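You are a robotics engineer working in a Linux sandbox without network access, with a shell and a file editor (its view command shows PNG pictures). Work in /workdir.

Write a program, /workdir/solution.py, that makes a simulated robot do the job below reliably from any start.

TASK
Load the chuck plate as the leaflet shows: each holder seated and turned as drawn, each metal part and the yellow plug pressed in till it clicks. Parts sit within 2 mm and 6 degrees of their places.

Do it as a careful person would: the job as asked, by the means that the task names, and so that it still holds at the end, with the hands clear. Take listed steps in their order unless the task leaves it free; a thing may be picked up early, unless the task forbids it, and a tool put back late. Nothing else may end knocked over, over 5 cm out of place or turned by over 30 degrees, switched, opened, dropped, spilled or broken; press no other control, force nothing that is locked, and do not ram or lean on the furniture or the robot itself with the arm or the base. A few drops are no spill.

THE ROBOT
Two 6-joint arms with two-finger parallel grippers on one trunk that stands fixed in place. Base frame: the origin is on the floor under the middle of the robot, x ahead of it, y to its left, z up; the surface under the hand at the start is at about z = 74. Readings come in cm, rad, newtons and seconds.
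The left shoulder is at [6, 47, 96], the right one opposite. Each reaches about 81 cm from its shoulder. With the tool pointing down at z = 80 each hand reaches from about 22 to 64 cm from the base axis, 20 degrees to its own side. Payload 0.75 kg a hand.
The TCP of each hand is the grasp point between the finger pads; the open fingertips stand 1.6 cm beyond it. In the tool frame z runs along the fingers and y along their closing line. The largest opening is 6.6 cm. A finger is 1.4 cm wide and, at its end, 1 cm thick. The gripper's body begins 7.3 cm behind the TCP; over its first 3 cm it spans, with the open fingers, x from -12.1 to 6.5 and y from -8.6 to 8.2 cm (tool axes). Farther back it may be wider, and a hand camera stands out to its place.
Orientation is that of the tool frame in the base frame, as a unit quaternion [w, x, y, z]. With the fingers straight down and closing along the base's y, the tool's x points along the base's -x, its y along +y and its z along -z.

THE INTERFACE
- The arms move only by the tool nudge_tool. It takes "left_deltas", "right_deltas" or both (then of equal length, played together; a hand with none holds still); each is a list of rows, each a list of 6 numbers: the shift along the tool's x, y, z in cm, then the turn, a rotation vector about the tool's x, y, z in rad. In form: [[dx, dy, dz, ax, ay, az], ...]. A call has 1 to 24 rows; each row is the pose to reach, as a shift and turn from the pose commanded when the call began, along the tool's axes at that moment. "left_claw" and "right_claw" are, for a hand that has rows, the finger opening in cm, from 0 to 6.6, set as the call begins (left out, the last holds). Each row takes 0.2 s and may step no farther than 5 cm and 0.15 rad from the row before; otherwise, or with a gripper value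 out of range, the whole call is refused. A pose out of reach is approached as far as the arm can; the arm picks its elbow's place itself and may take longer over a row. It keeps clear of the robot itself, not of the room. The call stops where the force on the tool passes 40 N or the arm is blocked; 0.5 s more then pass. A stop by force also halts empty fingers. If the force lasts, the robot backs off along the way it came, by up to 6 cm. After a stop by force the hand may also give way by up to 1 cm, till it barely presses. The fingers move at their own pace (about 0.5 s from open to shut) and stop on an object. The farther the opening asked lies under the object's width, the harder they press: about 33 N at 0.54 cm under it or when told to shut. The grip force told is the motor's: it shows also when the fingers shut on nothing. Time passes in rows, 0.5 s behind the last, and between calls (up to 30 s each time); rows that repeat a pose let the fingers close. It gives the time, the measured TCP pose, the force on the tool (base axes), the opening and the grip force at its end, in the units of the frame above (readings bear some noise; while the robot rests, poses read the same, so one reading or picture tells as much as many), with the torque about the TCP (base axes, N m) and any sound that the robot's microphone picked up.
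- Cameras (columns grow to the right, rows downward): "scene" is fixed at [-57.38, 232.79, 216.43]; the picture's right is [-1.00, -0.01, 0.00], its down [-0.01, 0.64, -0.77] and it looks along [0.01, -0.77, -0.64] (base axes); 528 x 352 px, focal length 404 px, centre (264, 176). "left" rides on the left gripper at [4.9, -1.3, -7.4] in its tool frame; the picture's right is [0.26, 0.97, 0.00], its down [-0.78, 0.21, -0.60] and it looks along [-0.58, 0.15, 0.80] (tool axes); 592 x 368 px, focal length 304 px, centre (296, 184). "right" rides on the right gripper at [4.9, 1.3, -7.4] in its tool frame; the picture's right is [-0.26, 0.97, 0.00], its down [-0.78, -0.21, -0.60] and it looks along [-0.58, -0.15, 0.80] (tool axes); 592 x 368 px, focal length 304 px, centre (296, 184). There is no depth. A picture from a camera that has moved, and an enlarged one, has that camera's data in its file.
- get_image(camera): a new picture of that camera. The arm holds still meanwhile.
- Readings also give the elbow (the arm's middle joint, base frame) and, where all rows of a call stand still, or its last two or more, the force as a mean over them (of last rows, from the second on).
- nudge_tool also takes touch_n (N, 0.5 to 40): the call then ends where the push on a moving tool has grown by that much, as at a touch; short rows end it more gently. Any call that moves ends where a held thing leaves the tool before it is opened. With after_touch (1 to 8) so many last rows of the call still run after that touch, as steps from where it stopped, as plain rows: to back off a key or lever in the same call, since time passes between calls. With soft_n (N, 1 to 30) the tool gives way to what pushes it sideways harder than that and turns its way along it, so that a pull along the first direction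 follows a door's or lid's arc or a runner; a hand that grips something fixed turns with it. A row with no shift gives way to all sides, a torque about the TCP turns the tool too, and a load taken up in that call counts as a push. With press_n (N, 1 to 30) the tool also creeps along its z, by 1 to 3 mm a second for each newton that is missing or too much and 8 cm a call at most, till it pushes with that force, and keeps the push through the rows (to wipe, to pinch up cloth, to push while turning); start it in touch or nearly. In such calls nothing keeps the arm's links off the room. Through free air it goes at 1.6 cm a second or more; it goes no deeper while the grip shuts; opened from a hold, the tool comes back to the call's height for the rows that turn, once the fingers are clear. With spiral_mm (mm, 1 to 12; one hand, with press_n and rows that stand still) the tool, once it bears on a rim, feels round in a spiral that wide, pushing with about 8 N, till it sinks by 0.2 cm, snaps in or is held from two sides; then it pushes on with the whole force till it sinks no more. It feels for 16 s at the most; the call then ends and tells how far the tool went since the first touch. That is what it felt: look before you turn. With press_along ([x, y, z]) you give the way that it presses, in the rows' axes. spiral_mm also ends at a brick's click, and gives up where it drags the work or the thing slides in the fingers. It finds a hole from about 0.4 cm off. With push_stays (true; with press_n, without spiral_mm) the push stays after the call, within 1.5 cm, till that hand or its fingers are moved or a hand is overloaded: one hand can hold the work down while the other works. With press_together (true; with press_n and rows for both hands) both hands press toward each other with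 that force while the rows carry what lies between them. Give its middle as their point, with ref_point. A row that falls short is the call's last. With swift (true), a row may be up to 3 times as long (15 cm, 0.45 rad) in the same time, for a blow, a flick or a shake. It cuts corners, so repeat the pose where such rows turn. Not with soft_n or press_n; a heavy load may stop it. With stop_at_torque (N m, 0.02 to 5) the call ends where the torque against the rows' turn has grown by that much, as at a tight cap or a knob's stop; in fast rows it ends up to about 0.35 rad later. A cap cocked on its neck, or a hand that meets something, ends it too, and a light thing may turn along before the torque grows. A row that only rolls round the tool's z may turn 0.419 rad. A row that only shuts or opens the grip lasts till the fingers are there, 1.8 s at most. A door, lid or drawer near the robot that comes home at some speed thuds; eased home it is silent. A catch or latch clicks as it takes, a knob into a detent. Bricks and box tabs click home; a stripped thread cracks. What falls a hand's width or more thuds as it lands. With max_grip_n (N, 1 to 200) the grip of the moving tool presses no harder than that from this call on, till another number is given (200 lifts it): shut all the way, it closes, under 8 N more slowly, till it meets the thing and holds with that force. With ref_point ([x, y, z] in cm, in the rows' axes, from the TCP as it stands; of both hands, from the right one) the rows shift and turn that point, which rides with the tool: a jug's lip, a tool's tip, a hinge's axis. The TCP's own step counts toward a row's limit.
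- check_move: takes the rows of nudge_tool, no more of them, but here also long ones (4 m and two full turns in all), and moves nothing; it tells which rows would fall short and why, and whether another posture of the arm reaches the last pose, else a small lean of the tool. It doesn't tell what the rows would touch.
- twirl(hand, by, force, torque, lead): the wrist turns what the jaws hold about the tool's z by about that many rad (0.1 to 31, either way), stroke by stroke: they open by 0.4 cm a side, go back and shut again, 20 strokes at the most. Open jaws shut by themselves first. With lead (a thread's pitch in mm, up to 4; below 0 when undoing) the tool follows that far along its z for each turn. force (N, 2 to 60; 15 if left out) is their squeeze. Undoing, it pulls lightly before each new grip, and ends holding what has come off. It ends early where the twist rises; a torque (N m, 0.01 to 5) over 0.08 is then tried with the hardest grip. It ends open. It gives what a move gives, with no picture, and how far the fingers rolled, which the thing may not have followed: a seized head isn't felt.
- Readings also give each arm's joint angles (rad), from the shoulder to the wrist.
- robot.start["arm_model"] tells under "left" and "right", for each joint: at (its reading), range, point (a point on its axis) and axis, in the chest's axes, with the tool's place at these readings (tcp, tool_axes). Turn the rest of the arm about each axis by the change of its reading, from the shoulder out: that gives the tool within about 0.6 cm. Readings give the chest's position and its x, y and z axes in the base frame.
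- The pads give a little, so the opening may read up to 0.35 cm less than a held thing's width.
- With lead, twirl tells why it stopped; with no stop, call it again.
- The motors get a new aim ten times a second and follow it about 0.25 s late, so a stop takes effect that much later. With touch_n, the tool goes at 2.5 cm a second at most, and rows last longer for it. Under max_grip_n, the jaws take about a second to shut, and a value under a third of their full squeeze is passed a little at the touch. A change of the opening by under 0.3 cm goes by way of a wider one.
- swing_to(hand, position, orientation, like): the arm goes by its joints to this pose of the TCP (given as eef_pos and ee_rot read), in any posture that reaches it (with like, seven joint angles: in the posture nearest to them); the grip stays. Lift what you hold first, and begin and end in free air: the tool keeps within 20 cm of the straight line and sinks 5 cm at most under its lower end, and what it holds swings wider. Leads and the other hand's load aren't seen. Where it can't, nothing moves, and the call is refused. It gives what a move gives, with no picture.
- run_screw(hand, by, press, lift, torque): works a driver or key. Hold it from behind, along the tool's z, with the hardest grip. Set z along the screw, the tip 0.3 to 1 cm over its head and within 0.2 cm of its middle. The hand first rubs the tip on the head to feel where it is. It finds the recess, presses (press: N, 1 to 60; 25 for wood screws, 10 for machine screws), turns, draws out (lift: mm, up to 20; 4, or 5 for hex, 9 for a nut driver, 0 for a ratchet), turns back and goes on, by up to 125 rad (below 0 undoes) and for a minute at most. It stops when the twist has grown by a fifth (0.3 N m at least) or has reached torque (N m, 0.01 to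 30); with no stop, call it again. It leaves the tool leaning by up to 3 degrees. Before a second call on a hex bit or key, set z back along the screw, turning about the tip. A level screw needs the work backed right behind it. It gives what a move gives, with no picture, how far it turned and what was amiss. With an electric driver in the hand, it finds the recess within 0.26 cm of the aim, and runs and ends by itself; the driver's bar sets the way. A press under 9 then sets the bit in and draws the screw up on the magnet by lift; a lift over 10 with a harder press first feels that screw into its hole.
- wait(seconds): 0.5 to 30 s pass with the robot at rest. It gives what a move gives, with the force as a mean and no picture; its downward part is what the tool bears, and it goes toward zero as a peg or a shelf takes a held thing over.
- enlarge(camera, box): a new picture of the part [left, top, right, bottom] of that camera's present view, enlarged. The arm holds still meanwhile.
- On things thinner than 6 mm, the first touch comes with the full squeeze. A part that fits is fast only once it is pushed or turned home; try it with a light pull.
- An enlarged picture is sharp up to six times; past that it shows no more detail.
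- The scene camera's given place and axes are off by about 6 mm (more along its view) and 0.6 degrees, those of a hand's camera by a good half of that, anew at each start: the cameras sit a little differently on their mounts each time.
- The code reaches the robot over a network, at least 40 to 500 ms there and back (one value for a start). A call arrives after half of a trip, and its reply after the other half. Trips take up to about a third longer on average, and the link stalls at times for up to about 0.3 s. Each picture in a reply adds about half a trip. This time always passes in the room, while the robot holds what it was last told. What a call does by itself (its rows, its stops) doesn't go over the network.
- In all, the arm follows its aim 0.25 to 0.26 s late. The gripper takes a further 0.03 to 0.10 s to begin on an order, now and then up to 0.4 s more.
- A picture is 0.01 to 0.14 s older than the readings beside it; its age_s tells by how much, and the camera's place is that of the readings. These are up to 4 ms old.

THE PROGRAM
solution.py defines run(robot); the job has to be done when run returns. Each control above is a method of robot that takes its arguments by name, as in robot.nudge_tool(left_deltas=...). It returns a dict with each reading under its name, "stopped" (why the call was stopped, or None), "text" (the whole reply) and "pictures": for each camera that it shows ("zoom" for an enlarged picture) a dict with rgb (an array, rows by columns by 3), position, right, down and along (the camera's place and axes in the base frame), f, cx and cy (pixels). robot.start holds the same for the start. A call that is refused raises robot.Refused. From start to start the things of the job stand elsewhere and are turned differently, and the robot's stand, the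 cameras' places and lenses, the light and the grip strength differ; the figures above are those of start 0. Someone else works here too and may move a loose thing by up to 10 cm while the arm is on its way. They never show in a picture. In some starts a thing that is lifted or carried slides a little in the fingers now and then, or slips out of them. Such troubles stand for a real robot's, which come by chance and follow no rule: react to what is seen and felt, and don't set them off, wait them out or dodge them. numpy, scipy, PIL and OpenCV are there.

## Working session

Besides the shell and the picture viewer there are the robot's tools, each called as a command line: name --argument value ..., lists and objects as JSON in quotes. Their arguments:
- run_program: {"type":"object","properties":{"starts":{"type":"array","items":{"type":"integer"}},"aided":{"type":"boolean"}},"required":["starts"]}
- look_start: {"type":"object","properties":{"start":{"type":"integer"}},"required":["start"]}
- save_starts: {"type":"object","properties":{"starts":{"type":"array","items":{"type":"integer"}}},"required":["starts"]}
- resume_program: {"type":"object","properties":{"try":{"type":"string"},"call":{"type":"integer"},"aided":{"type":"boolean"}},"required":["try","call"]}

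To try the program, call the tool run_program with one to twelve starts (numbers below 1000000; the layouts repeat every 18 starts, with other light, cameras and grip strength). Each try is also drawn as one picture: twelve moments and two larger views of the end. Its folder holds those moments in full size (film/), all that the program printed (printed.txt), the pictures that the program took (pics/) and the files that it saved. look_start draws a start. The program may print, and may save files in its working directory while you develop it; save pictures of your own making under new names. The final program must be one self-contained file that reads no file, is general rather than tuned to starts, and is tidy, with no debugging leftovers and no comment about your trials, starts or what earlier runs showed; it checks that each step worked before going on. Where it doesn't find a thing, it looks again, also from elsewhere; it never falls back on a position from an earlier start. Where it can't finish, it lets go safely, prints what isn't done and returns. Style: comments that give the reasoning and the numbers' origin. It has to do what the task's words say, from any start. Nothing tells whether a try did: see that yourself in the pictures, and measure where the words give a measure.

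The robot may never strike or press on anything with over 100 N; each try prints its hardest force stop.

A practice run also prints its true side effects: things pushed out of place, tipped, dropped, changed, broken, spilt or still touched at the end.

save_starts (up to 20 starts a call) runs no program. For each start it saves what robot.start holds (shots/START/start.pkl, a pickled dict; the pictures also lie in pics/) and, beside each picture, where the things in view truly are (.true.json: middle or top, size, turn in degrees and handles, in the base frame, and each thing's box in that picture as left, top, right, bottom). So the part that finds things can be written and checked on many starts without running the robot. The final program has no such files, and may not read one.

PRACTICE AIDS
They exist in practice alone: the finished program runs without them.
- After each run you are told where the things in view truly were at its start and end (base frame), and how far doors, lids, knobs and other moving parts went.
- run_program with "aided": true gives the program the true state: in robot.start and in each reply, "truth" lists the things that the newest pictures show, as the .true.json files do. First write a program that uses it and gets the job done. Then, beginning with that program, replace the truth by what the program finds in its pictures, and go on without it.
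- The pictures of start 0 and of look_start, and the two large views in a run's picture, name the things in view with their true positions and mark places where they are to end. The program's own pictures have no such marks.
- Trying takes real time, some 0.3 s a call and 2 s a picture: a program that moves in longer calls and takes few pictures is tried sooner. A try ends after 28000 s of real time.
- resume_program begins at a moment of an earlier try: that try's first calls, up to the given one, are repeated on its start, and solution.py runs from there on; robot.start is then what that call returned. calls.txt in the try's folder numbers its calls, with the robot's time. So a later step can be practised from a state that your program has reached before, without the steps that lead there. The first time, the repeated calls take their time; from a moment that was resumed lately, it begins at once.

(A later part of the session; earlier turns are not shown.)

```bash
cd /workdir && cat src/b_shapes.py && cat sum.sh tr.sh sh.py dev/ed.py
```

```text
# ----------------------------------------------------------------------------------------------
# Shapes.  The kit's sizes were measured in enlarged pictures, with the plate (37 x 11.6 cm) as
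# the scale.  Where the things stand is found anew in every run.
# ----------------------------------------------------------------------------------------------

def box(x, y, z):
    """Corners of a box.  Each side is a pair (from, to), or a half width."""
    spans = [(-s, s) if np.isscalar(s) else s for s in (x, y, z)]
    return np.array(list(itertools.product(*spans)), float)


def ring(radius, z, count=24):
    angle = np.arange(count) * 2 * np.pi / count
    return np.c_[radius * np.cos(angle), radius * np.sin(angle), np.full(count, float(z))]


def octagon(x, y, cut, heights):
    """Corners of an upright block with half widths x and y whose corners are cut off."""
    return np.vstack([box(x, y - cut, heights), box(x - cut, y, heights)])


def half_turned(points):
    return [points, points * [-1, -1, 1]]


def quarter_turned(points):
    return [points @ about(EZ, k * np.pi / 2) for k in range(4)]


def creases(corners):
    """The edges of a convex solid: their ends, and the normals of the faces that meet there."""
    hull = ConvexHull(corners)
    for k, neighbours in enumerate(hull.neighbors):
        for m in neighbours[neighbours > k]:
            one, other = hull.equations[[k, m], :3]
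            if one @ other < 0.9999:
                yield *corners[np.intersect1d(hull.simplices[k], hull.simplices[m])], one, other


def skin(corner_sets, spacing):
    """Points along the edges and across the faces of convex solids, for tests of clearance."""
    points = []
    for corners in corner_sets:
        for triangle in corners[ConvexHull(corners).simplices]:
            n = int(norm(triangle - np.roll(triangle, 1, 0)).max() / spacing * 3) + 1
            shares = [(i, j, n - i - j) for i in range(n + 1) for j in range(n + 1 - i)]
            points.append(np.array(shares) @ triangle / n)
    points = np.vstack(points)
    # Of all points in one cell of a grid, the one farthest from the middle stands out most.
    points = points[np.argsort(-norm(points - points.mean(0)))]
    kept = np.unique(np.floor(points / spacing), axis=0, return_index=True)[1]
    return np.unique(np.vstack([points[kept], *corner_sets]), axis=0)


class Solids:
    """Convex solids, each held as the planes that bound it."""

    def __init__(self, corner_sets):
        self.corners = [np.asarray(c, float) for c in corner_sets]
        self.planes = [np.unique(ConvexHull(c).equations.round(5), axis=0).astype(np.float32)
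                       for c in self.corners]
        self.low = np.array([c.min(0) for c in self.corners])
        self.high = np.array([c.max(0) for c in self.corners])

    def entry(self, eye, points, swell=-0.03):
        """At what share of the way from the eye to each point a solid is met; 1 if none is.

        The solids are shrunk a little unless told otherwise, so that none hides its own edges.
        """
        rays = (points - eye).astype(np.float32)
        middles, radii = (self.low + self.high) / 2 - eye, norm(self.high - self.low) / 2 + swell
        near = (middles ** 2).sum(1) - np.maximum(unit(rays) @ middles.T, 0) ** 2 < radii ** 2
        share = np.ones(len(points), np.float32)
        for k in np.nonzero(near.any(0))[0]:
            some, planes = np.nonzero(near[:, k])[0], self.planes[k]
            slope = planes[:, :3] @ rays[some].T + 1e-9
            cut = (swell - planes[:, :3] @ eye - planes[:, 3])[:, None] / slope
            enter = np.where(slope < 0, cut, 0).max(0, initial=0)
            leave = np.where(slope > 0, cut, 1).min(0, initial=1)
            share[some] = np.minimum(share[some], np.where(enter < leave, enter, 1))
        return share

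    def gaps(self, points, within):
        """Each point's distance from the solids (a lower bound; below 0 inside), up to `within`."""
        flat = np.ascontiguousarray(points.reshape(-1, 3).T, np.float32)
        gaps = np.full(flat.shape[1], within, np.float32)

        def inside(among, low, high):
            return np.nonzero(((among > low[:, None] - within)
                               & (among < high[:, None] + within)).all(0))[0]

        near = inside(flat, self.low.min(0), self.high.max(0))
        flat = flat[:, near]
        for planes, low, high in zip(self.planes, self.low, self.high) if len(near) else ():
            some = inside(flat, low, high)
            gaps[near[some]] = np.minimum(gaps[near[some]],
                                          (planes[:, :3] @ flat[:, some] + planes[:, 3:]).max(0))
        return gaps.reshape(points.shape[:-1])


class Shape:
    """The edges that a thing shows in a picture, and the solids that hide what lies behind it.

    Each edge point keeps its direction and the normals of the two faces that meet there.  An
    edge between two facets of a round body shows only as the body's outline.
    """

    def __init__(self, spacing):
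        self.spacing = spacing
        self.rows, self.pieces, self.sketches = [], [], {}

    def edge(self, a, b, one, other, piece=-1):
        length = norm(b - a)
        count = max(1, round(min(length / self.spacing, 12 + length / 0.8)))
        for share in (np.arange(count) + 0.5) / count:
            self.rows.append(np.r_[a + share * (b - a), (b - a) / length, one, other,
                                   length / count, piece])

    def mark(self, loop, normal):
        """An outline drawn on a face, such as a screw's head or the rim of a hole."""
        for a, b in zip(loop, np.roll(loop, 1, axis=0)):
            self.edge(a, b, normal, normal)

    def disc(self, middle, normal, radius, count):
        across = unit(np.cross(normal, [0.3, 0.5, 0.7]))
        axes = np.c_[across, np.cross(normal, across), normal]
        # The polygon's sides are sampled in their middles, which are to lie on the circle.
        self.mark(ring(radius / np.cos(np.pi / count), 0, count) @ axes.T + middle, normal)

    def solid(self, corners):
        for a, b, one, other in creases(corners):
            self.edge(a, b, one, other, len(self.pieces))
        self.pieces.append(corners)

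    def lathe(self, *profile):
        """A convex round piece about the z axis, from pairs of radius and height."""
        self.solid(np.vstack([ring(radius, z) for radius, z in profile]))

    def finish(self):
        self.solids, rows = Solids(self.pieces), np.array(self.rows)
        for k, planes in enumerate(self.solids.planes):
            # No edge shows inside another piece, nor where two pieces join in one flat face.
            heights = rows[:, :3] @ planes[:, :3].T + planes[:, 3]
            flush = np.maximum(rows[:, 6:9] @ planes[:, :3].T, rows[:, 9:12] @ planes[:, :3].T)
            seam = ((heights > -0.01) & (flush > 0.999)).any(1) & (heights.max(1) < 0.01)
            rows = rows[~(seam | (heights.max(1) < -0.01)) | np.isin(rows[:, 13], (k, -1))]
        self.points, self.tangents, self.one, self.other = np.split(rows[:, :12], 4, axis=1)
        self.lengths = rows[:, 12]
        self.outline_only = ((self.one * self.other).sum(1) > 0.9) & (rows[:, 13] >= 0)
        self.corners = np.vstack(self.pieces)
        return self

    def showing(self, eye):
        """The numbers of the edge points that the thing itself does not hide from the eye."""
        rays = eye - self.points
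        one, other = (rays * self.one).sum(1) > 0, (rays * self.other).sum(1) > 0
        some = np.nonzero(np.where(self.outline_only, one != other, one | other))[0]
        return some[self.solids.entry(eye, self.points[some]) >= 1]

    def sketch(self, eyes, count):
        """For each eye, a count of evenly spread edge points that show, and the length each
        stands for.  Searches ask often, so they are kept, in steps of about ten degrees.
        """
        keys = [(count, *way) for way in np.round(unit(eyes) * 6).tolist()]
        for key in set(keys) - self.sketches.keys():
            way = unit(np.array(key[1:]) + 0.01)
            some = self.showing(way * norm(eyes[0]))
            lengths = np.cumsum(self.lengths[some] * norm(np.cross(self.tangents[some], way)))
            picked = np.searchsorted(lengths, (np.arange(count) + 0.5) / count * lengths[-1])
            self.sketches[key] = some[picked], lengths[-1] / count
        return map(np.array, zip(*map(self.sketches.get, keys)))


# All poses are kept in the board's frame: its origin lies on the board under the plate's middle,
# x points away from the orange strip, y from chuck 4 to chuck 1, and z up.
BOARD_X, BOARD_Y, TABLE_Z = (-8.7, 21.3), (-32.0, 28.0), -1.0
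CHUCKS = {number: np.array([0.8, 22.5 - 9.0 * number, 5.2]) for number in (1, 2, 3, 4)}
RACK_HOLES = [np.array([15.8, y, 4.8]) for y in (4.5, 13.5, 22.5)]
STAND_HOLE = np.array([0.3, -27.0, 2.2])
BORES = np.array([*CHUCKS.values(), *RACK_HOLES, STAND_HOLE])


def board_shape():
    """Rounded edges are drawn along the middle of the rounding, up to 0.5 mm inside the faces."""
    shape = Shape(0.35)
    shape.solid(box(BOARD_X, BOARD_Y, (TABLE_Z, 0)))
    shape.solid(octagon(5.78, 18.48, 0.55, (0, 1.56)))                          # plate
    shape.mark(box((-5.42, -3.21), 17.5, (1.6, 1.6))[[0, 2, 6, 4]], EZ)         # orange strip
    prism = np.vstack([box((1.87, 2.79), 0.244, (0, 0.28)), box((1.87, 2.79), 0.1, (0, 0.556))])
    for top in CHUCKS.values():
        shape.solid(octagon(3.47, 3.47, 0.46, (-3.64, -0.01)) + top)
        shape.disc(top, EZ, 1.09, 20)
        shape.disc(top - 0.02 * EZ, EZ, 0.99, 20)
        for corners, screw in zip(quarter_turned(prism), quarter_turned(np.array([2.9, 1.35, 0]))):
            shape.solid(corners + top)
            shape.disc(screw + top, EZ, 0.23, 8)
    shape.solid(box((12.83, 18.77), (0.53, 26.47), (0, 4.75)))                  # rack
    shape.solid(box((-2.17, 2.77), (-29.47, -24.53), (0, 2.15)))                # the plug's stand
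    for hole in RACK_HOLES + [STAND_HOLE]:
        shape.disc(hole - 0.04 * EZ, EZ, 1.05, 16)
    return shape.finish()


def leaflet_shape():
    """An A3 board that leans back; the origin lies under the middle of its lower edge."""
    shape = Shape(1.0)
    shape.solid(np.vstack([box((0, 0.4), 21, (0, 0)), box((13.4, 13.8), 21, (26.5, 26.5))]))
    return shape.finish()


# The loose things have their origin in the middle of their outer box and z up as they are fitted.
# Their x is the way across the holder's slot, y the way along it.

def holder_shape():
    shape = Shape(0.22)
    shape.solid(box(2.48, 2.48, (0.12, 2.6)))
    for jaw, cheek in zip(half_turned(box((1.33, 2.48), 2.48, (2.6, 4.98))),
                          half_turned(box(2.0, (2.48, 2.8), (1.24, 3.76)))):
        shape.solid(jaw)
        shape.solid(cheek)
    for side in (-1, 1):
        shape.edge(*box((2.48 * side,) * 2, 2.48, (2.6, 2.6))[[0, 2]], side * EX, side * EX)
        for other in (-1, 1):
            for radius in (0.375, 0.19):                                        # brass rings
                shape.disc(np.array([2.53 * side, 1.3 * other, 3.95]), side * EX, radius, 10)
            shape.disc(np.array([1.2 * other, 2.83 * side, 1.93]), side * EY, 0.28, 8)
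    for feet in (box((1.72, 2.48), (1.72, 2.48), (-0.56, 0.12)),
                 box((1.86, 2.48), (0.31, 0.95), (-0.42, 0.12)),
                 box((1.86, 2.48), (-0.95, -0.31), (-0.42, 0.12))):
        for foot in quarter_turned(feet):
            shape.solid(foot)
    shape.lathe((0.79, 0.12), (0.79, -1.86))                                    # spigot
    shape.lathe((0.51, -1.86), (0.51, -2.65))
    shape.lathe((0.85, -2.65), (0.85, -3.2), (0.41, -4.08))
    shape.lathe((0.41, -4.08), (0.6, -4.65), (0.46, -5.0))
    return shape.finish()


PART_X, PART_Y = 1.275, 2.45                                  # half sizes, the same for all three
SLIT_PITCH = 0.885                                            # of the rows in the block's upper half


def slit_block_shape():
    shape = Shape(0.22)
    shape.solid(box(PART_X, PART_Y, 5.1))
    return shape.finish()


def comb_shape():
    shape = Shape(0.22)
    shape.solid(box(PART_X, PART_Y, (-3.3, 1.3)))
    for y in np.linspace(-1, 1, 4) * (PART_Y - 0.35):
        shape.solid(box(PART_X, (y - 0.35, y + 0.35), (1.3, 3.3)))
    return shape.finish()


def punch_shape():
    shape = Shape(0.22)
    shape.solid(box(PART_X, PART_Y, (-3.8, 0.98)))
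    shape.solid(box(PART_X, 0.8, (0.98, 1.85)))
    shape.solid(np.vstack([box(PART_X, 0.8, (1.85, 1.85)), box(PART_X, 1.6, (3.8, 3.8))]))
    return shape.finish()


def plug_shape():
    shape = Shape(0.22)
    shape.lathe((1.11, 0), (1.11, 1.9), (1.01, 2.0))
    shape.lathe((1.51, -0.32), (1.51, 0))
    shape.lathe((0.89, -2.0), (0.89, -0.32))
    return shape.finish()


def yellow(colour):
    red, green, blue = colour
    return 0.95 * green < red < 1.6 * green and blue < 0.68 * green


def grey(colour):
    return np.ptp(colour) < 10 + 0.3 * max(colour)


def black(colour):
    return grey(colour) and max(colour) < 70


PAD = 0.9                   # the middle of the finger pads lies this far beyond the TCP


def faces(axis, width, *spans):
    """A pair of opposite faces, and the box in which the middle between the pads may lie."""
    corners = box(*spans)
    return axis, width, corners.min(0), corners.max(0)


def part_faces(low, high):
    """The pads keep 0.6 cm from the edges."""
    spans = PART_X - 0.6, PART_Y - 0.6, (low + 0.6, high - 0.6)
    return [faces(EX, 2 * PART_X, 0, *spans[1:]), faces(EY, 2 * PART_Y, spans[0], 0, spans[2])]


class Kind:
    """A kind of loose thing, and the regular grasps on it: poses of the tool in the thing's frame.

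    The pads meet on the thing's axis at `height`: near the centre of its mass, yet so high that
    the fingertips stay clear of whatever it is fitted into.  They close across the upright ones of
    its `faces`, and the fingers may lean about their closing line.
    """

    def __init__(self, name, count, shape, coloured, weight, centre, height, faces):
        self.name, self.count, self.shape, self.coloured = name, count, shape, coloured
        self.weight, self.centre, self.faces = weight, centre * EZ, faces      # the weight in N
        self.skin, self.foot = skin(shape.pieces, 1.0), -shape.corners[:, 2].min()
        sides = [(np.arctan2(axis[1], axis[0]) + half * np.pi, width)
                 for axis, width, low, high in faces for half in (0.5, 1.5)
                 if axis[2] == 0 and low[2] <= height <= high[2]]
        (spins, widths), leans = np.transpose(sides), np.arange(-160, 161, 10) * DEG
        axes = about(EZ, spins)[:, None] @ about(EY, np.pi + leans)
        self.grasps = drawn_back(pose(height * EZ, axes.reshape(-1, 3, 3)), PAD)
        self.widths = np.repeat(widths, len(leans))


HOLDER = Kind('holder', 3, holder_shape(), grey, 3.3, 2.0, 2.2, [
    faces(EX, 4.96, 0, 1.8, (0.7, 4.3)), faces(EY, 5.6, 1.4, 0, (1.8, 3.2)),
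    *[faces(EZ, 5.45, (x, x), 2.0, (2.25, 2.25)) for x in (-1.95, 1.95)],       # jaw and feet
    *[faces(axis, 1.58, 0, 0, (-1.6, -1.2)) for axis in ring(1, 0, 8)[:4]]])    # spigot
SLIT_BLOCK = Kind('slit block', 1, slit_block_shape(), grey, 3.4, 0, 0.8, part_faces(-5.1, 5.1))
COMB = Kind('brass comb', 1, comb_shape(), yellow, 6.1, -0.35, 0.6, part_faces(-3.3, 2.6))
PUNCH = Kind('dovetail punch', 1, punch_shape(), black, 5.8, -0.4, 0.1, part_faces(-3.8, 0.98))
PLUG = Kind('plug', 1, plug_shape(), yellow, 0.2, 0, 1.5, [
    faces(axis, 2.22, 0, 0, (1.0, 1.6)) for axis in ring(1, 0, 12)[:6]])
KINDS = PLUG, COMB, PUNCH, HOLDER, SLIT_BLOCK       # those easiest to tell come first
SEATS = {HOLDER: 0.6, PLUG: 0.32}                   # their origins' heights over a bore's rim
SLOT_FLOOR, SLOT_RIM = 2.6, 4.98


def in_holder(kind, holder_pose):
    return holder_pose @ pose((SLOT_FLOOR + kind.foot) * EZ)


class Body:
    """A shape at a pose."""

    def __init__(self, shape, at, kind=None):
        self.shape, self.pose, self.kind = shape, at, kind

#!/bin/bash
# condensed view of a trace
grep "PLAN\| sink \|placed\|RESTS\|PRINT\|STOPPED\|END" $1/trace.txt | sed 's/: the force on the tool.*//' | awk '/PLAN/{printf "\n%s",$0; nl=1; next} /sink/{gsub(/\[/,"");split($6,a,"|"); if(nl)printf "\n    "; nl=0; printf "%s:%s ",$3,a[1]; next} {printf "\n   %s",$0; nl=1}' | cut -c1-220; echo
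#!/bin/bash
# tr.sh run from to [all]
awk -F'[# ]' -v a=$2 -v b=$3 '$2>=a && $2<=b' runs/$1/trace.txt | if [ -n "$4" ]; then cat; else grep -v " reg \| refit "; fi | sed 's/: the force on the tool.*//' | cut -c1-175
import sys,cv2,glob
from tools import sheet
fs=[f for a in sys.argv[2:] for f in sorted(glob.glob('runs/%s/%s'%(sys.argv[1],a)))]
sheet([cv2.imread(f) for f in fs],'tmp/s.png',2 if len(fs)<=4 else 3,1.3 if len(fs)<=4 else 0.85,[f.split('/')[-1] for f in fs])
def sub(path,old,new,count=1):
    s=open(path).read(); assert old in s,(path,old[:60]); open(path,'w').write(s.replace(old,new,count))
def between(path,a,b,new):
    s=open(path).read(); i=s.index(a); j=s.index(b,i) if b else len(s); open(path,'w').write(s[:i]+new+s[j:])
```

run_program --starts '[22,24,25,26]'

```text
start 22: the program ran to its end; ended at 1828 s after 702 calls; force stops 2, the hardest at 40 N; side effects: none; picture: runs/031_start22/film.png
truly, at the start (base frame, cm): sprung holder middle [59.5, 17.4, 79.0], turned 55.0 degrees; sprung holder middle [59.2, 28.5, 79.0], turned -79.0 degrees; sprung holder middle [50.7, 9.0, 80.0], turned -151.0 degrees; slit block middle [40.9, -13.2, 80.1], turned -163.0 degrees; brass comb middle [46.5, -3.7, 78.3], turned -23.0 degrees; dovetail punch middle [61.3, 6.5, 77.8], turned -158.0 degrees; blanking plug middle [55.2, -16.1, 77.0], turned 84.0 degrees; chuck plate middle [35.7, 15.0, 77.9], turned -90.0 degrees; chuck kit board middle [42.0, 13.0, 76.9], turned -90.0 degrees; blue parts case middle [34.0, -36.0, 74.8], turned -8.0 degrees; red parts case middle [48.0, -35.5, 74.8], turned 7.0 degrees
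truly, at the end (base frame, cm): sprung holder middle [37.1, 2.1, 80.8], turned 1.0 degrees; sprung holder middle [36.7, 29.1, 80.8], turned -180.0 degrees; sprung holder middle [36.8, 20.1, 80.8], turned -89.0 degrees; slit block middle [36.7, 29.1, 88.5], turned -180.0 degrees; brass comb middle [36.8, 20.1, 86.7], turned 91.0 degrees; dovetail punch middle [37.1, 2.1, 87.2], turned -179.0 degrees; blanking plug middle [36.9, 11.1, 80.4], turned -172.0 degrees; brown mailer left inner wall middle [38.1, -47.6, 74.1], turned to 0.0 degrees (shut 90.0, open 0.0); brown mailer left wall top middle [38.1, -50.8, 74.1], turned to 0.0 degrees (shut 90.0, open 0.0); blue parts case middle [34.0, -36.0, 74.8], turned -8.0 degrees; brown mailer left front ear middle [30.1, -55.0, 74.1], turned to -0.0 degrees (shut 90.0, open 0.0); brown mailer left outer wall middle [38.1, -54.0, 74.1], turned to -0.0 degrees (shut 90.0, open 0.0); brown mailer left back ear middle [46.1, -55.0, 74.1], turned to 0.0 degrees (shut 90.0, open 0.0); red parts case middle [48.0, -35.5, 74.8], turned 7.0 degrees; brown mailer front wall middle [30.0, -66.0, 74.1], turned to -0.0 degrees (shut 90.0, open 0.0); brown mailer middle [38.1, -66.0, 74.1], turned -90.0 degrees
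truly, parts that move: brown mailer left inner wall turns from 90 (shut) to 0 (open) degrees: 0 at the start, 0 to 0 on the way, 0 at the end; brown mailer left wall top turns from 90 (shut) to 0 (open) degrees: 0 at the start, 0 to 0 on the way, 0 at the end; brown mailer left front ear turns from 90 (shut) to 0 (open) degrees: -0 at the start, -0 to -0 on the way, -0 at the end; brown mailer left outer wall turns from 90 (shut) to 0 (open) degrees: -0 at the start, -0 to -0 on the way, -0 at the end; brown mailer left back ear turns from 90 (shut) to 0 (open) degrees: 0 at the start, 0 to 0 on the way, 0 at the end; brown mailer front wall turns from 90 (shut) to 0 (open) degrees: -0 at the start, -0 to -0 on the way, -0 at the end; brown mailer left lid wing turns from 90 (shut) to 0 (open) degrees: 0 at the start, 0 to 0 on the way, 0 at the end; brown mailer back wall turns from 90 (shut) to 0 (open) degrees: -0 at the start, -0 to -0 on the way, -0 at the end
the left arm: stopped in row 8 (left hand): the arm was blocked; the commanded pose is now the measured one
the left arm: stopped in row 7 (left hand): the arm was blocked; the commanded pose is now the measured one
the left arm: stopped in row 18 (left hand): the arm was blocked; the commanded pose is now the measured one
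the plug would not go into its place
the plug would not go into its place
the right arm: stopped in row 10 (right hand): the force on the tool passed its limit at 40 N (the readings are from after the stop); the commanded pose is now the measured one
the plug would not go into its place
The chuck plate is loaded.

start 24: the program ran to its end; ended at 735 s after 317 calls; force stops 0; side effects: none; picture: runs/031_start24/film.png
truly, at the start (base frame, cm): sprung holder middle [50.6, 7.3, 80.0], turned 180.0 degrees; sprung holder middle [65.7, 32.7, 79.0], turned -89.0 degrees; sprung holder middle [68.2, 12.2, 76.5], turned 151.0 degrees; slit block middle [49.5, -14.9, 80.1], turned 89.0 degrees; brass comb middle [32.7, -18.2, 78.3], turned -118.0 degrees; dovetail punch middle [54.0, -21.6, 78.8], turned -111.0 degrees; blanking plug middle [55.4, -15.5, 77.0], turned -23.0 degrees; chuck plate middle [40.7, 10.0, 77.9], turned -90.0 degrees; blue parts case middle [39.0, -41.0, 74.8], turned -8.0 degrees
truly, at the end (base frame, cm): sprung holder middle [41.4, 14.5, 80.8], turned -90.0 degrees; sprung holder middle [41.4, 23.5, 80.8], turned 180.0 degrees; sprung holder middle [68.3, 11.8, 76.5], turned -177.0 degrees; slit block middle [41.4, 23.5, 88.5], turned 180.0 degrees; brass comb middle [41.4, 14.5, 86.7], turned -90.0 degrees; dovetail punch middle [54.0, -21.6, 78.8], turned -111.0 degrees; blanking plug middle [41.4, 5.4, 80.4], turned 44.0 degrees; blue parts case middle [39.0, -41.0, 74.8], turned -8.0 degrees; brown mailer left inner wall middle [43.1, -52.6, 74.1], turned to 0.0 degrees (shut 90.0, open 0.0); brown mailer left front ear middle [35.1, -59.9, 74.1], turned to -0.0 degrees (shut 90.0, open 0.0);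 brown mailer left wall top middle [43.1, -55.7, 74.1], turned to 0.0 degrees (shut 90.0, open 0.0); brown mailer left outer wall middle [43.1, -59.0, 74.1], turned to -0.0 degrees (shut 90.0, open 0.0); red parts case middle [53.0, -40.5, 74.8], turned 7.0 degrees; brown mailer left back ear middle [51.1, -59.9, 74.1], turned to 0.0 degrees (shut 90.0, open 0.0); brown mailer front wall middle [35.0, -71.0, 74.1], turned to -0.0 degrees (shut 90.0, open 0.0); brown mailer middle [43.1, -71.0, 74.1], turned -90.0 degrees
truly, parts that move: brown mailer left inner wall turns from 90 (shut) to 0 (open) degrees: 0 at the start, 0 to 0 on the way, 0 at the end; brown mailer left front ear turns from 90 (shut) to 0 (open) degrees: -0 at the start, -0 to -0 on the way, -0 at the end; brown mailer left wall top turns from 90 (shut) to 0 (open) degrees: 0 at the start, 0 to 0 on the way, 0 at the end; brown mailer left outer wall turns from 90 (shut) to 0 (open) degrees: -0 at the start, -0 to -0 on the way, -0 at the end; brown mailer front wall turns from 90 (shut) to 0 (open) degrees: -0 at the start, -0 to -0 on the way, -0 at the end; brown mailer left back ear turns from 90 (shut) to 0 (open) degrees: 0 at the start, 0 to 0 on the way, 0 at the end; brown mailer left lid wing turns from 90 (shut) to 0 (open) degrees: 0 at the start, 0 to 0 on the way, 0 at the end
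the holder sits too badly in the hand
Not done: the holder at chuck 4, the dovetail punch at chuck 4

start 25: the program ran to its end; ended at 971 s after 444 calls; force stops 0; side effects: none; picture: runs/031_start25/film.png
truly, at the start (base frame, cm): sprung holder middle [49.2, 25.9, 79.0], turned 125.0 degrees; sprung holder middle [60.6, 12.4, 79.0], turned -13.0 degrees; sprung holder middle [59.9, 1.4, 76.8], turned 139.0 degrees; slit block middle [52.6, -19.3, 80.1], turned 32.0 degrees; brass comb middle [43.3, -35.1, 78.3], turned -38.0 degrees; dovetail punch middle [45.3, -3.7, 78.8], turned 162.0 degrees; blanking plug middle [30.2, -36.2, 77.0], turned 143.0 degrees; chuck plate middle [35.7, -5.0, 77.9], turned -90.0 degrees; chuck kit board middle [42.0, -7.0, 76.9], turned -90.0 degrees
truly, at the end (base frame, cm): sprung holder middle [36.5, 8.5, 80.8], turned -180.0 degrees; sprung holder middle [36.5, -0.5, 80.8], turned -90.0 degrees; sprung holder middle [36.5, -18.5, 80.8], turned 0.0 degrees; slit block middle [36.5, 8.5, 88.5], turned 1.0 degrees; brass comb middle [36.5, -0.5, 86.7], turned 90.0 degrees; dovetail punch middle [36.5, -18.5, 87.2], turned 180.0 degrees; blanking plug middle [36.5, -9.5, 80.4], turned 74.0 degrees; blue parts case middle [34.0, -56.0, 74.8], turned -8.0 degrees; red parts case middle [48.0, -55.5, 74.8], turned 7.0 degrees; brown mailer left inner wall middle [38.1, -67.6, 74.1], turned to 0.0 degrees (shut 90.0, open 0.0); brown mailer left wall top middle [38.1, -70.8, 74.1], turned to 0.0 degrees (shut 90.0, open 0.0); brown mailer left outer wall middle [38.1, -74.0, 74.1], turned to -0.0 degrees (shut 90.0, open 0.0); brown mailer left front ear middle [30.1, -75.0, 74.1], turned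 to -0.0 degrees (shut 90.0, open 0.0)
truly, parts that move: brown mailer left inner wall turns from 90 (shut) to 0 (open) degrees: 0 at the start, 0 to 0 on the way, 0 at the end; brown mailer left wall top turns from 90 (shut) to 0 (open) degrees: 0 at the start, 0 to 0 on the way, 0 at the end; brown mailer left outer wall turns from 90 (shut) to 0 (open) degrees: -0 at the start, -0 to -0 on the way, -0 at the end; brown mailer left front ear turns from 90 (shut) to 0 (open) degrees: -0 at the start, -0 to -0 on the way, -0 at the end; brown mailer left back ear turns from 90 (shut) to 0 (open) degrees: 0 at the start, 0 to 0 on the way, 0 at the end; brown mailer left lid wing turns from 90 (shut) to 0 (open) degrees: 0 at the start, 0 to 0 on the way, 0 at the end
the holder slipped out of the fingers
The chuck plate is loaded.

start 26: the program ran to its end; ended at 1532 s after 601 calls; force stops 0; side effects: none; picture: runs/031_start26/film.png
truly, at the start (base frame, cm): sprung holder middle [55.6, 24.4, 79.0], turned 41.0 degrees; sprung holder middle [45.5, -1.0, 80.0], turned 176.0 degrees; sprung holder middle [58.7, -4.1, 79.0], turned 176.0 degrees; slit block middle [40.1, -40.7, 79.1], turned 151.0 degrees; brass comb middle [46.1, -9.4, 78.3], turned 85.0 degrees; dovetail punch middle [48.1, -35.7, 78.8], turned 23.0 degrees; blanking plug middle [60.7, -21.1, 76.0], turned -101.0 degrees; chuck plate middle [35.7, -5.0, 77.9], turned -90.0 degrees; chuck kit board middle [42.0, -7.0, 76.9], turned -90.0 degrees
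truly, at the end (base frame, cm): sprung holder middle [36.6, 8.8, 80.8], turned 0.0 degrees; sprung holder middle [36.8, -18.1, 80.8], turned -180.0 degrees; sprung holder middle [36.7, -0.2, 80.8], turned -90.0 degrees; slit block middle [36.6, 8.8, 88.5], turned -180.0 degrees; brass comb middle [36.7, -0.2, 86.7], turned 90.0 degrees; dovetail punch middle [36.8, -18.1, 87.2], turned 0.0 degrees; blanking plug middle [36.7, -9.2, 80.4], turned -14.0 degrees; blue parts case middle [34.0, -56.0, 74.8], turned -8.0 degrees; red parts case middle [48.0, -55.5, 74.8], turned 7.0 degrees; brown mailer left inner wall middle [38.1, -67.6, 74.1], turned to 0.0 degrees (shut 90.0, open 0.0); brown mailer left wall top middle [38.1, -70.8, 74.1], turned to 0.0 degrees (shut 90.0, open 0.0); brown mailer left outer wall middle [38.1, -74.0, 74.1], turned to -0.0 degrees (shut 90.0, open 0.0); brown mailer left front ear middle [30.1, -75.0, 74.1], turned to -0.0 degrees (shut 90.0, open 0.0)
truly, parts that move: brown mailer left inner wall turns from 90 (shut) to 0 (open) degrees: 0 at the start, 0 to 0 on the way, 0 at the end; brown mailer left wall top turns from 90 (shut) to 0 (open) degrees: 0 at the start, 0 to 0 on the way, 0 at the end; brown mailer left outer wall turns from 90 (shut) to 0 (open) degrees: -0 at the start, -0 to -0 on the way, -0 at the end; brown mailer left front ear turns from 90 (shut) to 0 (open) degrees: -0 at the start, -0 to -0 on the way, -0 at the end; brown mailer left back ear turns from 90 (shut) to 0 (open) degrees: 0 at the start, 0 to 0 on the way, 0 at the end; brown mailer left lid wing turns from 90 (shut) to 0 (open) degrees: 0 at the start, 0 to 0 on the way, 0 at the end; brown mailer lid turns from 90 (shut) to 0 (open) degrees: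 -0 at the start, -0 to -0 on the way, -0 at the end; brown mailer back wall turns from 90 (shut) to 0 (open) degrees: -0 at the start, -0 to -0 on the way, -0 at the end
the holder slipped out of the fingers
things have moved near the plug
the plug would not go into its place
the plug would not go into its place
the plug would not go into its place
Not done: the holder at chuck 4
```

```bash
cd /workdir && ./sum.sh runs/031_start22 | cut -c1-200
```

```text
#31 PLAN lder 4.4 [l5.0 10>10 b0.88>0.57 e1.16>1.95@1,14]
    0:4.41 0:3.81 0:3.20 0:2.70 0:2.11 0:1.48 0:0.89 0:0.37 0:-0.02 0:-0.03 4:-0.01 8:-0.03 
   #61 placed False [-0.00 0.04 0.03|-0.2 0.1 -0.2]
   #65 RESTS [-0.01 -0.00 0.02|-0.4 0.4 -0.0]
#65 PLAN lder 4.6 [l5.0 10>10 b0.92>0.62 e0.97>1.92@1,4]
    0:4.70 0:4.19 0:3.64 0:3.05 0:2.50 0:1.90 0:1.30 0:0.71 0:0.20 0:-0.00 0:-0.01 4:0.00 8:-0.01 
   #92 placed False [0.05 -0.02 -0.04|-0.1 -0.1 -0.5]
   #96 RESTS [0.03 -0.01 -0.05|0.2 -0.4 -0.3]
#96 PLAN lder 4.9 [l5.0 20>20 b0.92>0.82 e1.10>1.41@1,-14]
    0:4.49 0:3.98 0:3.54 0:3.08 0:2.52 0:1.95 0:1.47 0:0.98 0:0.46 0:0.10 0:0.10 4:0.10 8:0.10 
   #124 placed False [0.02 -0.00 0.05|0.0 0.0 -0.1]
   #128 RESTS [0.01 -0.05 -0.04|-0.3 0.1 -0.1]
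#128 PLAN comb 19.4 [r2.5 10>10 b1.06>0.76 e1.01>1.89@-6,-26U; l2.5 30>30 b1.08>0.65 e1.17>2.08@1,4]
    0:0.17 0:0.13 4:0.12 8:0.11 
   #152 placed False [0.03 0.08 0.11|0.0 0.2 -0.5]
   #156 RESTS [0.04 0.03 0.03|0.0 -0.6 -0.3]
#156 PLAN unch 25.0 [l2.5 50>50 b1.14>0.86 e0.96>1.76@1,-14]
    0:2.44 0:1.82 0:1.28 0:0.66 0:0.09 0:0.10 4:0.11 8:0.02 
   #186 placed True [0.02 0.08 0.01|0.3 -0.1 0.1]
   #190 RESTS [0.00 -0.03 -0.13|0.5 -0.1 -0.2]
#190 PLAN lock 14.9 [r2.5 30>30 b0.73>0.95 e1.70>0.99@12,-14U; l2.5 30>30 b0.94>0.61 e1.03>1.72@1,14]
    0:0.20 0:0.04 0:0.16 4:0.05 8:0.03 
   #213 placed False [-0.04 -0.07 0.04|0.1 -0.5 0.3]
   #217 RESTS [-0.06 -0.06 0.05|-0.1 -0.1 0.4]
#217 PLAN comb 10.8 [l2.5 30>30 b1.08>0.65 e1.17>2.08@1,4]
   #231 STOPPED the left arm: stopped in row 5 (left hand)
    0:2.58 0:2.08 0:1.53 0:1.04 0:0.63 0:0.14 0:0.14 4:0.09 8:0.09 12:0.01 
   #257 placed True [-0.02 0.02 0.00|-0.4 0.2 0.2]
   #261 RESTS [-0.03 0.00 -0.01|-0.3 0.9 0.2]
#261 PLAN lock 6.9 [l2.5 30>30 b0.94>0.61 e1.04>1.72@1,14]
    0:2.62 0:2.33 0:1.83 0:1.22 0:0.60 0:0.17 0:0.17 4:0.06 
   #288 placed True [0.03 -0.05 0.04|-0.2 0.4 -0.2]
   #292 RESTS [0.07 0.01 -0.28|-0.1 -0.0 -0.1]
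#292 PLAN lock 4.1 [l2.5 0>0 b0.53>0.53 e1.96>1.95@1,14]
   #309 PRINT the left arm: stopped in row 8 (left hand): the arm was blocked; the commanded pose is now the measured one
   #310 placed False [0.11 -0.22 0.12|0.7 -0.2 -131.4]
   #313 PRINT the left arm: stopped in row 7 (left hand): the arm was blocked; the commanded pose is now the measured one
   #314 placed False [0.07 -0.34 0.13|1.4 0.1 -131.2]
   #317 PRINT the left arm: stopped in row 18 (left hand): the arm was blocked; the commanded pose is now the measured one
   #318 placed False [0.09 -0.52 0.15|2.0 0.5 -126.7]
   #322 RESTS [-0.00 -0.02 0.16|0.9 0.1 -148.1]
#322 PLAN lock 4.1 [l2.5 1>0 b0.53>0.53 e1.96>1.95@1,14]
    0:2.68 0:2.27 0:1.84 0:1.48 0:1.14 0:0.87 0:0.45 0:-0.00 0:0.02 4:-0.03 8:-0.03 12:-0.05 16:-0.05 20:-0.05 24:-0.05 28:-0.05 
   #352 placed False [-0.02 -0.01 -0.01|-0.1 -0.1 0.3]
    0:-0.00 4:-0.02 8:-0.02 12:-0.02 16:-0.02 20:-0.02 24:-0.02 28:0.00 
   #361 placed False [-0.00 -0.01 -0.00|-0.2 -0.1 0.2]
    0:0.04 4:0.05 8:0.01 12:0.02 16:0.01 20:0.01 24:0.01 28:-0.00 
   #370 placed False [0.03 -0.01 -0.00|-0.2 -0.1 0.3]
   #374 RESTS [0.08 -0.03 -0.07|-0.5 -0.3 0.4]
#374 PLAN plug 11.7 [r2.2 31>30 b0.70>0.78 e1.40>1.00@1,-4]
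    0:2.70 3:2.53 0:2.71 3:2.54 0:2.78 3:2.58 0:2.74 3:2.54 0:2.78 
   #409 placed False [0.15 0.26 2.76|1.0 0.1 -0.9]
    0:2.67 3:2.53 3:2.60 3:2.61 3:2.64 
   #419 placed False [-0.03 0.05 2.64|0.1 0.0 -0.2]
    0:2.72 3:2.51 0:2.72 3:2.51 0:2.73 3:2.60 3:2.69 
   #432 placed False [-0.03 -0.06 2.66|0.0 0.0 -0.2]
    0:2.69 3:2.53 0:2.75 3:2.53 0:2.75 3:2.59 0:2.78 3:2.53 0:2.72 
   #447 placed False [0.04 0.08 2.74|0.4 0.0 -0.6]
    0:2.69 3:2.54 0:2.83 3:2.57 0:2.80 3:2.54 0:2.87 3:2.62 0:2.73 
   #462 placed False [-0.07 0.01 2.73|0.2 -0.3 -0.3]
    0:2.70 3:2.65 3:2.59 3:2.66 3:2.73 
   #474 placed False [0.02 0.02 2.70|-0.0 -0.1 -0.1]
   #474 PRINT the plug would not go into its place
    0:2.79 3:2.61 0:2.72 3:2.63 3:2.71 3:2.60 
   #492 placed False [-0.10 -0.31 2.60|-0.9 0.0 -0.0]
    0:2.79 3:2.63 0:2.83 3:2.59 0:2.87 3:2.61 0:2.79 3:2.71 
   #506 placed False [-0.17 0.01 2.70|-0.2 -0.1 0.2]
    0:2.83 3:2.59 0:2.80 3:2.69 3:2.69 3:2.71 
   #522 placed False [-0.08 -0.07 2.67|-0.2 0.1 0.3]
    0:2.79 3:2.63 0:2.71 3:2.62 3:2.71 3:2.66 
   #536 placed False [0.00 -0.14 2.66|-0.6 -0.5 0.1]
    0:2.72 3:2.63 3:2.64 3:2.69 3:2.77 
   #548 placed False [-0.02 0.02 2.70|0.1 -0.2 0.2]
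    0:2.70 3:2.65 3:2.71 3:2.69 3:2.69 
   #558 placed False [-0.05 -0.12 2.69|-0.1 -0.3 0.4]
   #558 PRINT the plug would not go into its place
    0:2.79 3:2.66 3:2.78 3:2.76 3:2.76 
   #574 placed False [0.14 -0.12 2.74|-0.0 0.3 -0.0]
    0:2.84 3:2.62 0:2.80 3:2.68 3:2.81 3:2.74 
   #590 placed False [0.10 -0.24 2.68|-0.2 0.1 0.4]
    0:2.75 3:2.70 3:2.75 3:2.78 3:2.76 
   #604 placed False [0.04 -0.19 2.78|0.4 0.4 0.5]
    0:2.77 3:2.68 
   #613 PRINT the right arm: stopped in row 10 (right hand)
   #614 placed False [0.07 -0.02 2.86|0.6 0.9 -0.2]
    0:2.80 3:2.72 3:2.70 3:2.69 3:2.66 
   #629 placed False [-0.44 -0.17 2.64|-1.2 -0.6 0.2]
    0:2.72 3:2.66 3:2.69 3:2.68 3:2.74 
   #643 placed False [-0.05 -0.04 2.69|-0.5 -1.0 -0.3]
   #643 PRINT the plug would not go into its place
    0:-0.01 0:-0.20 0:-0.12 4:-0.15 8:-0.17 
   #657 placed False [0.02 -0.18 -0.20|-0.3 -0.3 0.5]
   #661 RESTS [0.23 -0.20 -0.22|-0.4 -0.1 0.5]
#661 PLAN plug 11.5 [l2.2 10>10 b0.78>0.62 e0.87>1.55@1,-4]
    0:1.62 0:1.56 3:1.49 3:1.03 0:0.29 0:0.03 0:0.03 4:0.04 8:-0.03 
   #689 placed True [-0.01 0.03 -0.00|0.4 -0.8 0.1]
   #693 RESTS [0.00 0.03 -0.06|0.2 -0.1 0.1]
   #702 PRINT The chuck plate is loaded.
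   #702 END cpu 223
```

```bash
cd /workdir && ./sum.sh runs/031_start24 | cut -c1-200; echo; ./sum.sh runs/031_start26 | cut -c1-200
```

```text
#34 PLAN lder 4.9 [l5.0 20>20 b0.92>0.63 e1.09>1.91@1,14]
    0:4.42 0:3.91 0:3.38 0:2.88 0:2.51 0:2.05 0:1.52 0:1.04 0:0.52 0:0.05 0:-0.03 4:-0.03 8:-0.03 
   #64 placed False [-0.03 0.02 -0.01|0.1 0.0 0.0]
   #68 RESTS [-0.05 0.03 -0.02|-0.2 0.1 -0.1]
#68 PLAN lder 4.9 [l5.0 20>20 b0.91>0.70 e1.02>1.74@1,4]
    0:4.41 0:3.87 0:3.33 0:2.73 0:2.20 0:1.72 0:1.23 0:0.67 0:0.19 0:0.06 4:0.03 8:0.03 
   #99 placed False [-0.03 0.03 0.00|-0.2 0.4 -0.1]
   #103 RESTS [-0.10 0.07 -0.07|1.0 1.3 0.0]
#103 PLAN lder 59.1 [l1.6 MK[ 0.   0.  -1.6] 36>36 b1.01>0.70 e0.79>1.55@-3,25L; l5.6 30>60 b0.46>0.74 e2.46>1.82@16,22U; l5.0 20>20 b0.79>0.93 e1.50>0.96@1,-14]
   #114 PRINT the holder sits too badly in the hand
#125 PLAN comb 20.0 [r4.9 0>0 b0.72>0.83 e1.91>1.67@-6,-23U; l2.5 40>40 b1.12>0.77 e1.09>1.91@1,4]
    0:0.21 0:0.08 4:0.07 8:0.06 
   #144 placed False [0.10 0.07 0.03|0.2 -0.3 0.1]
   #148 RESTS [0.02 0.09 0.06|-0.3 -0.0 0.2]
#148 PLAN lock 15.2 [r2.5 30>30 b0.80>0.93 e1.58>1.16@12,-14U; l4.9 40>40 b0.99>0.53 e0.99>2.17@1,14]
    0:0.18 0:0.10 4:0.11 8:0.09 
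   #167 placed False [0.01 0.04 0.09|-0.3 -0.1 0.2]
   #171 RESTS [-0.10 -0.06 0.09|-0.2 -0.4 0.4]
#171 PLAN comb 14.6 [l2.5 40>40 b1.12>0.77 e1.10>1.91@1,4]
    0:2.39 0:1.83 0:1.29 0:0.80 0:0.23 0:0.09 4:0.09 8:0.08 12:-0.06 
   #202 placed True [0.03 0.05 -0.01|-0.5 -0.7 -0.0]
   #206 RESTS [0.09 -0.02 -0.05|-0.3 -0.4 -0.5]
#206 PLAN lock 8.3 [l4.9 40>40 b0.99>0.53 e1.00>2.17@1,14]
    0:2.49 0:2.00 0:1.44 0:1.10 0:0.68 0:0.31 0:0.13 0:0.13 4:0.05 
   #232 placed True [0.06 -0.00 0.05|0.1 -0.0 -0.1]
   #236 RESTS [0.11 -0.00 -0.04|0.2 -0.6 -0.4]
#236 PLAN plug 10.1 [r2.2 52>50 b0.76>0.72 e1.04>1.42@1,-4]
    0:1.83 0:1.57 0:1.30 0:1.28 3:1.17 3:0.74 3:0.36 3:0.26 7:0.19 11:0.10 15:0.03 19:-0.05 23:-0.10 27:-0.12 
   #268 placed False [0.15 0.05 -0.17|0.4 1.7 0.1]
    0:-0.08 4:-0.02 8:-0.02 12:-0.06 16:-0.10 20:-0.14 24:-0.18 28:-0.20 
   #277 placed False [0.06 0.01 -0.18|-0.7 2.2 0.2]
    0:-0.10 4:-0.08 8:-0.06 12:-0.08 16:-0.15 20:-0.16 24:-0.18 28:-0.19 
   #286 placed False [-0.03 -0.02 -0.18|-1.3 3.5 0.3]
   #290 RESTS [0.55 0.30 -0.13|0.7 -0.6 -2.1]
#290 PLAN plug 4.8 [l2.2 11>10 b0.74>0.74 e0.96>0.97@1,-4]
    0:-0.00 4:-0.12 8:-0.10 12:-0.21 
   #304 placed True [0.07 0.12 -0.21|0.9 -0.0 0.1]
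   #308 RESTS [0.04 0.04 -0.10|1.2 -0.4 0.1]
   #317 PRINT Not done: the holder at chuck 4, the dovetail punch at chuck 4
   #317 END cpu 206



#41 PLAN lder 4.3 [l5.0 0>0 b0.87>0.78 e1.10>1.42@1,14]
   #50 PRINT the holder slipped out of the fingers
#95 PLAN lder 4.3 [l5.0 2>0 b0.86>0.78 e1.16>1.42@1,14]
    0:4.65 0:4.16 0:3.61 0:2.88 0:2.26 0:1.77 0:1.25 0:0.80 0:0.27 0:0.10 0:0.07 4:0.01 8:-0.01 
   #124 placed False [-0.03 0.01 -0.01|-0.2 0.2 -0.1]
   #128 RESTS [-0.08 0.05 0.07|-0.2 1.3 0.4]
#128 PLAN lder 5.4 [r5.0 21>20 b0.93>0.62 e0.96>1.94@1,-14]
    0:4.53 0:4.01 0:3.55 0:3.07 0:2.57 0:1.86 0:1.30 0:0.72 0:0.13 0:-0.01 4:-0.02 8:-0.01 
   #156 placed False [-0.00 -0.07 -0.05|-0.1 0.0 -0.1]
   #160 RESTS [0.03 0.01 -0.06|0.6 0.1 -0.0]
#160 PLAN lder 17.6 [r5.6 50>50 b1.01>0.78 e0.72>1.70@1,4]
    0:4.70 0:4.32 0:3.75 0:3.38 0:2.87 0:2.65 0:2.53 3:2.50 3:1.95 0:1.54 0:0.89 0:0.39 0:0.19 0:0.18 4:0.18 8:0.09 
   #198 placed False [0.01 -0.00 0.06|0.4 0.0 -0.5]
   #202 RESTS [0.02 -0.03 0.02|-0.0 0.2 -0.8]
#202 PLAN comb 7.4 [r4.9 10>10 b1.01>1.01 e1.17>1.08@1,4]
    0:2.65 0:2.24 0:1.79 0:1.28 0:0.80 0:0.27 0:0.05 
   #227 placed True [0.02 0.02 0.06|-0.1 -0.1 -0.1]
   #231 RESTS [0.02 0.03 0.08|0.2 -0.4 0.0]
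#231 PLAN lock 5.9 [r2.5 30>30 b0.51>0.94 e2.29>0.94@1,14]
    0:2.59 0:1.97 0:1.29 0:0.52 0:0.16 0:0.15 4:0.16 8:0.07 
   #257 placed True [0.02 -0.06 0.12|0.2 0.1 -0.2]
   #261 RESTS [0.03 0.00 0.08|0.3 0.2 -0.5]
#261 PLAN unch 4.1 [r4.9 0>0 b0.82>0.75 e1.67>1.69@1,-14]
    0:2.53 0:2.08 0:1.67 0:1.20 0:0.75 0:0.15 0:0.08 4:0.06 8:0.08 12:-0.00 
   #286 placed True [0.01 0.00 -0.03|0.1 0.1 0.0]
   #290 RESTS [0.01 -0.01 -0.02|-0.1 0.2 0.1]
#290 PLAN plug 11.3 [r2.2 19>20 b0.77>0.60 e1.01>1.69@1,-4]
   #294 PRINT things have moved near the plug
#294 PLAN plug 11.2 [r2.2 20>20 b0.77>0.60 e1.02>1.69@1,-4]
    0:2.16 0:2.20 3:2.13 3:2.02 3:2.07 3:2.08 
   #320 placed False [-0.11 -0.08 2.12|0.5 0.4 -0.7]
    0:2.23 0:2.25 3:2.23 3:2.04 0:2.10 3:2.14 3:2.09 
   #337 placed False [-0.09 -0.11 2.11|0.2 0.7 -0.7]
    0:2.15 0:2.19 3:2.16 3:2.07 3:2.15 3:2.15 
   #349 placed False [-0.14 -0.09 2.15|0.1 0.9 -0.5]
    0:2.24 3:2.14 3:2.10 3:2.15 3:2.14 
   #362 placed False [-0.00 -0.10 2.14|0.3 0.5 -0.5]
    0:2.29 3:2.12 0:2.14 3:2.05 3:2.10 3:2.12 
   #374 placed False [0.07 -0.11 2.12|0.2 0.4 -0.7]
    0:2.28 3:2.09 0:2.12 3:2.13 3:2.15 3:2.15 
   #386 placed False [-0.15 -0.07 2.15|0.4 1.0 -1.0]
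   #386 PRINT the plug would not go into its place
    0:2.17 0:2.22 3:2.15 3:2.07 3:2.13 3:2.10 
   #400 placed False [-0.03 -0.10 2.12|0.2 0.6 -0.6]
    0:2.29 0:2.19 3:2.11 3:2.12 3:2.18 3:2.16 
   #411 placed False [-0.06 -0.05 2.17|0.3 0.5 -0.6]
    0:2.33 3:2.07 0:2.22 3:2.10 3:2.18 3:2.17 
   #423 placed False [-0.06 -0.06 2.18|0.3 0.6 -0.7]
    0:2.36 3:2.14 0:2.16 3:2.15 3:2.13 3:2.18 
   #435 placed False [-0.17 -0.07 2.15|0.1 0.4 -0.3]
    0:2.23 3:2.20 3:2.12 3:2.14 3:2.14 
   #446 placed False [-0.14 -0.14 2.12|0.1 0.2 -0.4]
    0:2.31 3:2.15 0:2.18 3:2.11 3:2.17 3:2.20 
   #460 placed False [-0.09 -0.08 2.16|0.3 0.5 -0.3]
   #460 PRINT the plug would not go into its place
    0:2.25 0:2.22 3:2.16 3:2.07 3:2.15 3:2.12 
   #476 placed False [-0.09 -0.08 2.13|0.0 0.4 -0.7]
    0:2.33 0:2.13 0:2.16 3:2.13 3:2.10 3:2.16 3:2.11 
   #488 placed False [-0.24 -0.15 2.12|-0.1 0.8 -0.2]
    0:2.25 3:2.09 0:2.22 3:2.13 3:2.15 3:2.14 
   #502 placed False [-0.14 -0.07 2.14|0.2 0.5 -0.3]
    0:2.23 0:2.18 3:2.12 3:2.12 3:2.12 3:2.14 
   #514 placed False [-0.01 -0.06 2.13|0.0 0.3 -0.8]
    0:2.29 3:2.25 3:2.12 3:2.15 3:2.18 
   #524 placed False [-0.11 -0.05 2.15|0.2 0.7 -0.9]
    0:2.21 0:2.28 3:2.11 0:2.19 3:2.11 3:2.11 3:2.14 
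   #537 placed False [-0.08 -0.11 2.14|0.1 0.1 -0.7]
   #537 PRINT the plug would not go into its place
    0:0.38 0:0.38 4:0.37 8:0.36 
   #549 placed False [0.17 0.10 0.37|-0.2 -0.3 -0.2]
   #553 RESTS [0.06 0.05 0.10|-0.3 0.5 -0.1]
#553 PLAN plug 6.5 [r2.2 1>0 b0.37>0.65 e2.34>1.41@1,-4]
    0:1.92 0:1.38 0:0.87 0:0.27 0:-0.05 0:-0.04 4:-0.01 8:-0.04 12:-0.06 16:-0.17 
   #578 placed True [-0.03 -0.05 -0.16|-1.0 0.3 0.1]
   #582 RESTS [-0.00 -0.03 -0.15|-1.3 0.3 0.1]
   #601 PRINT Not done: the holder at chuck 4
   #601 END cpu 358
```

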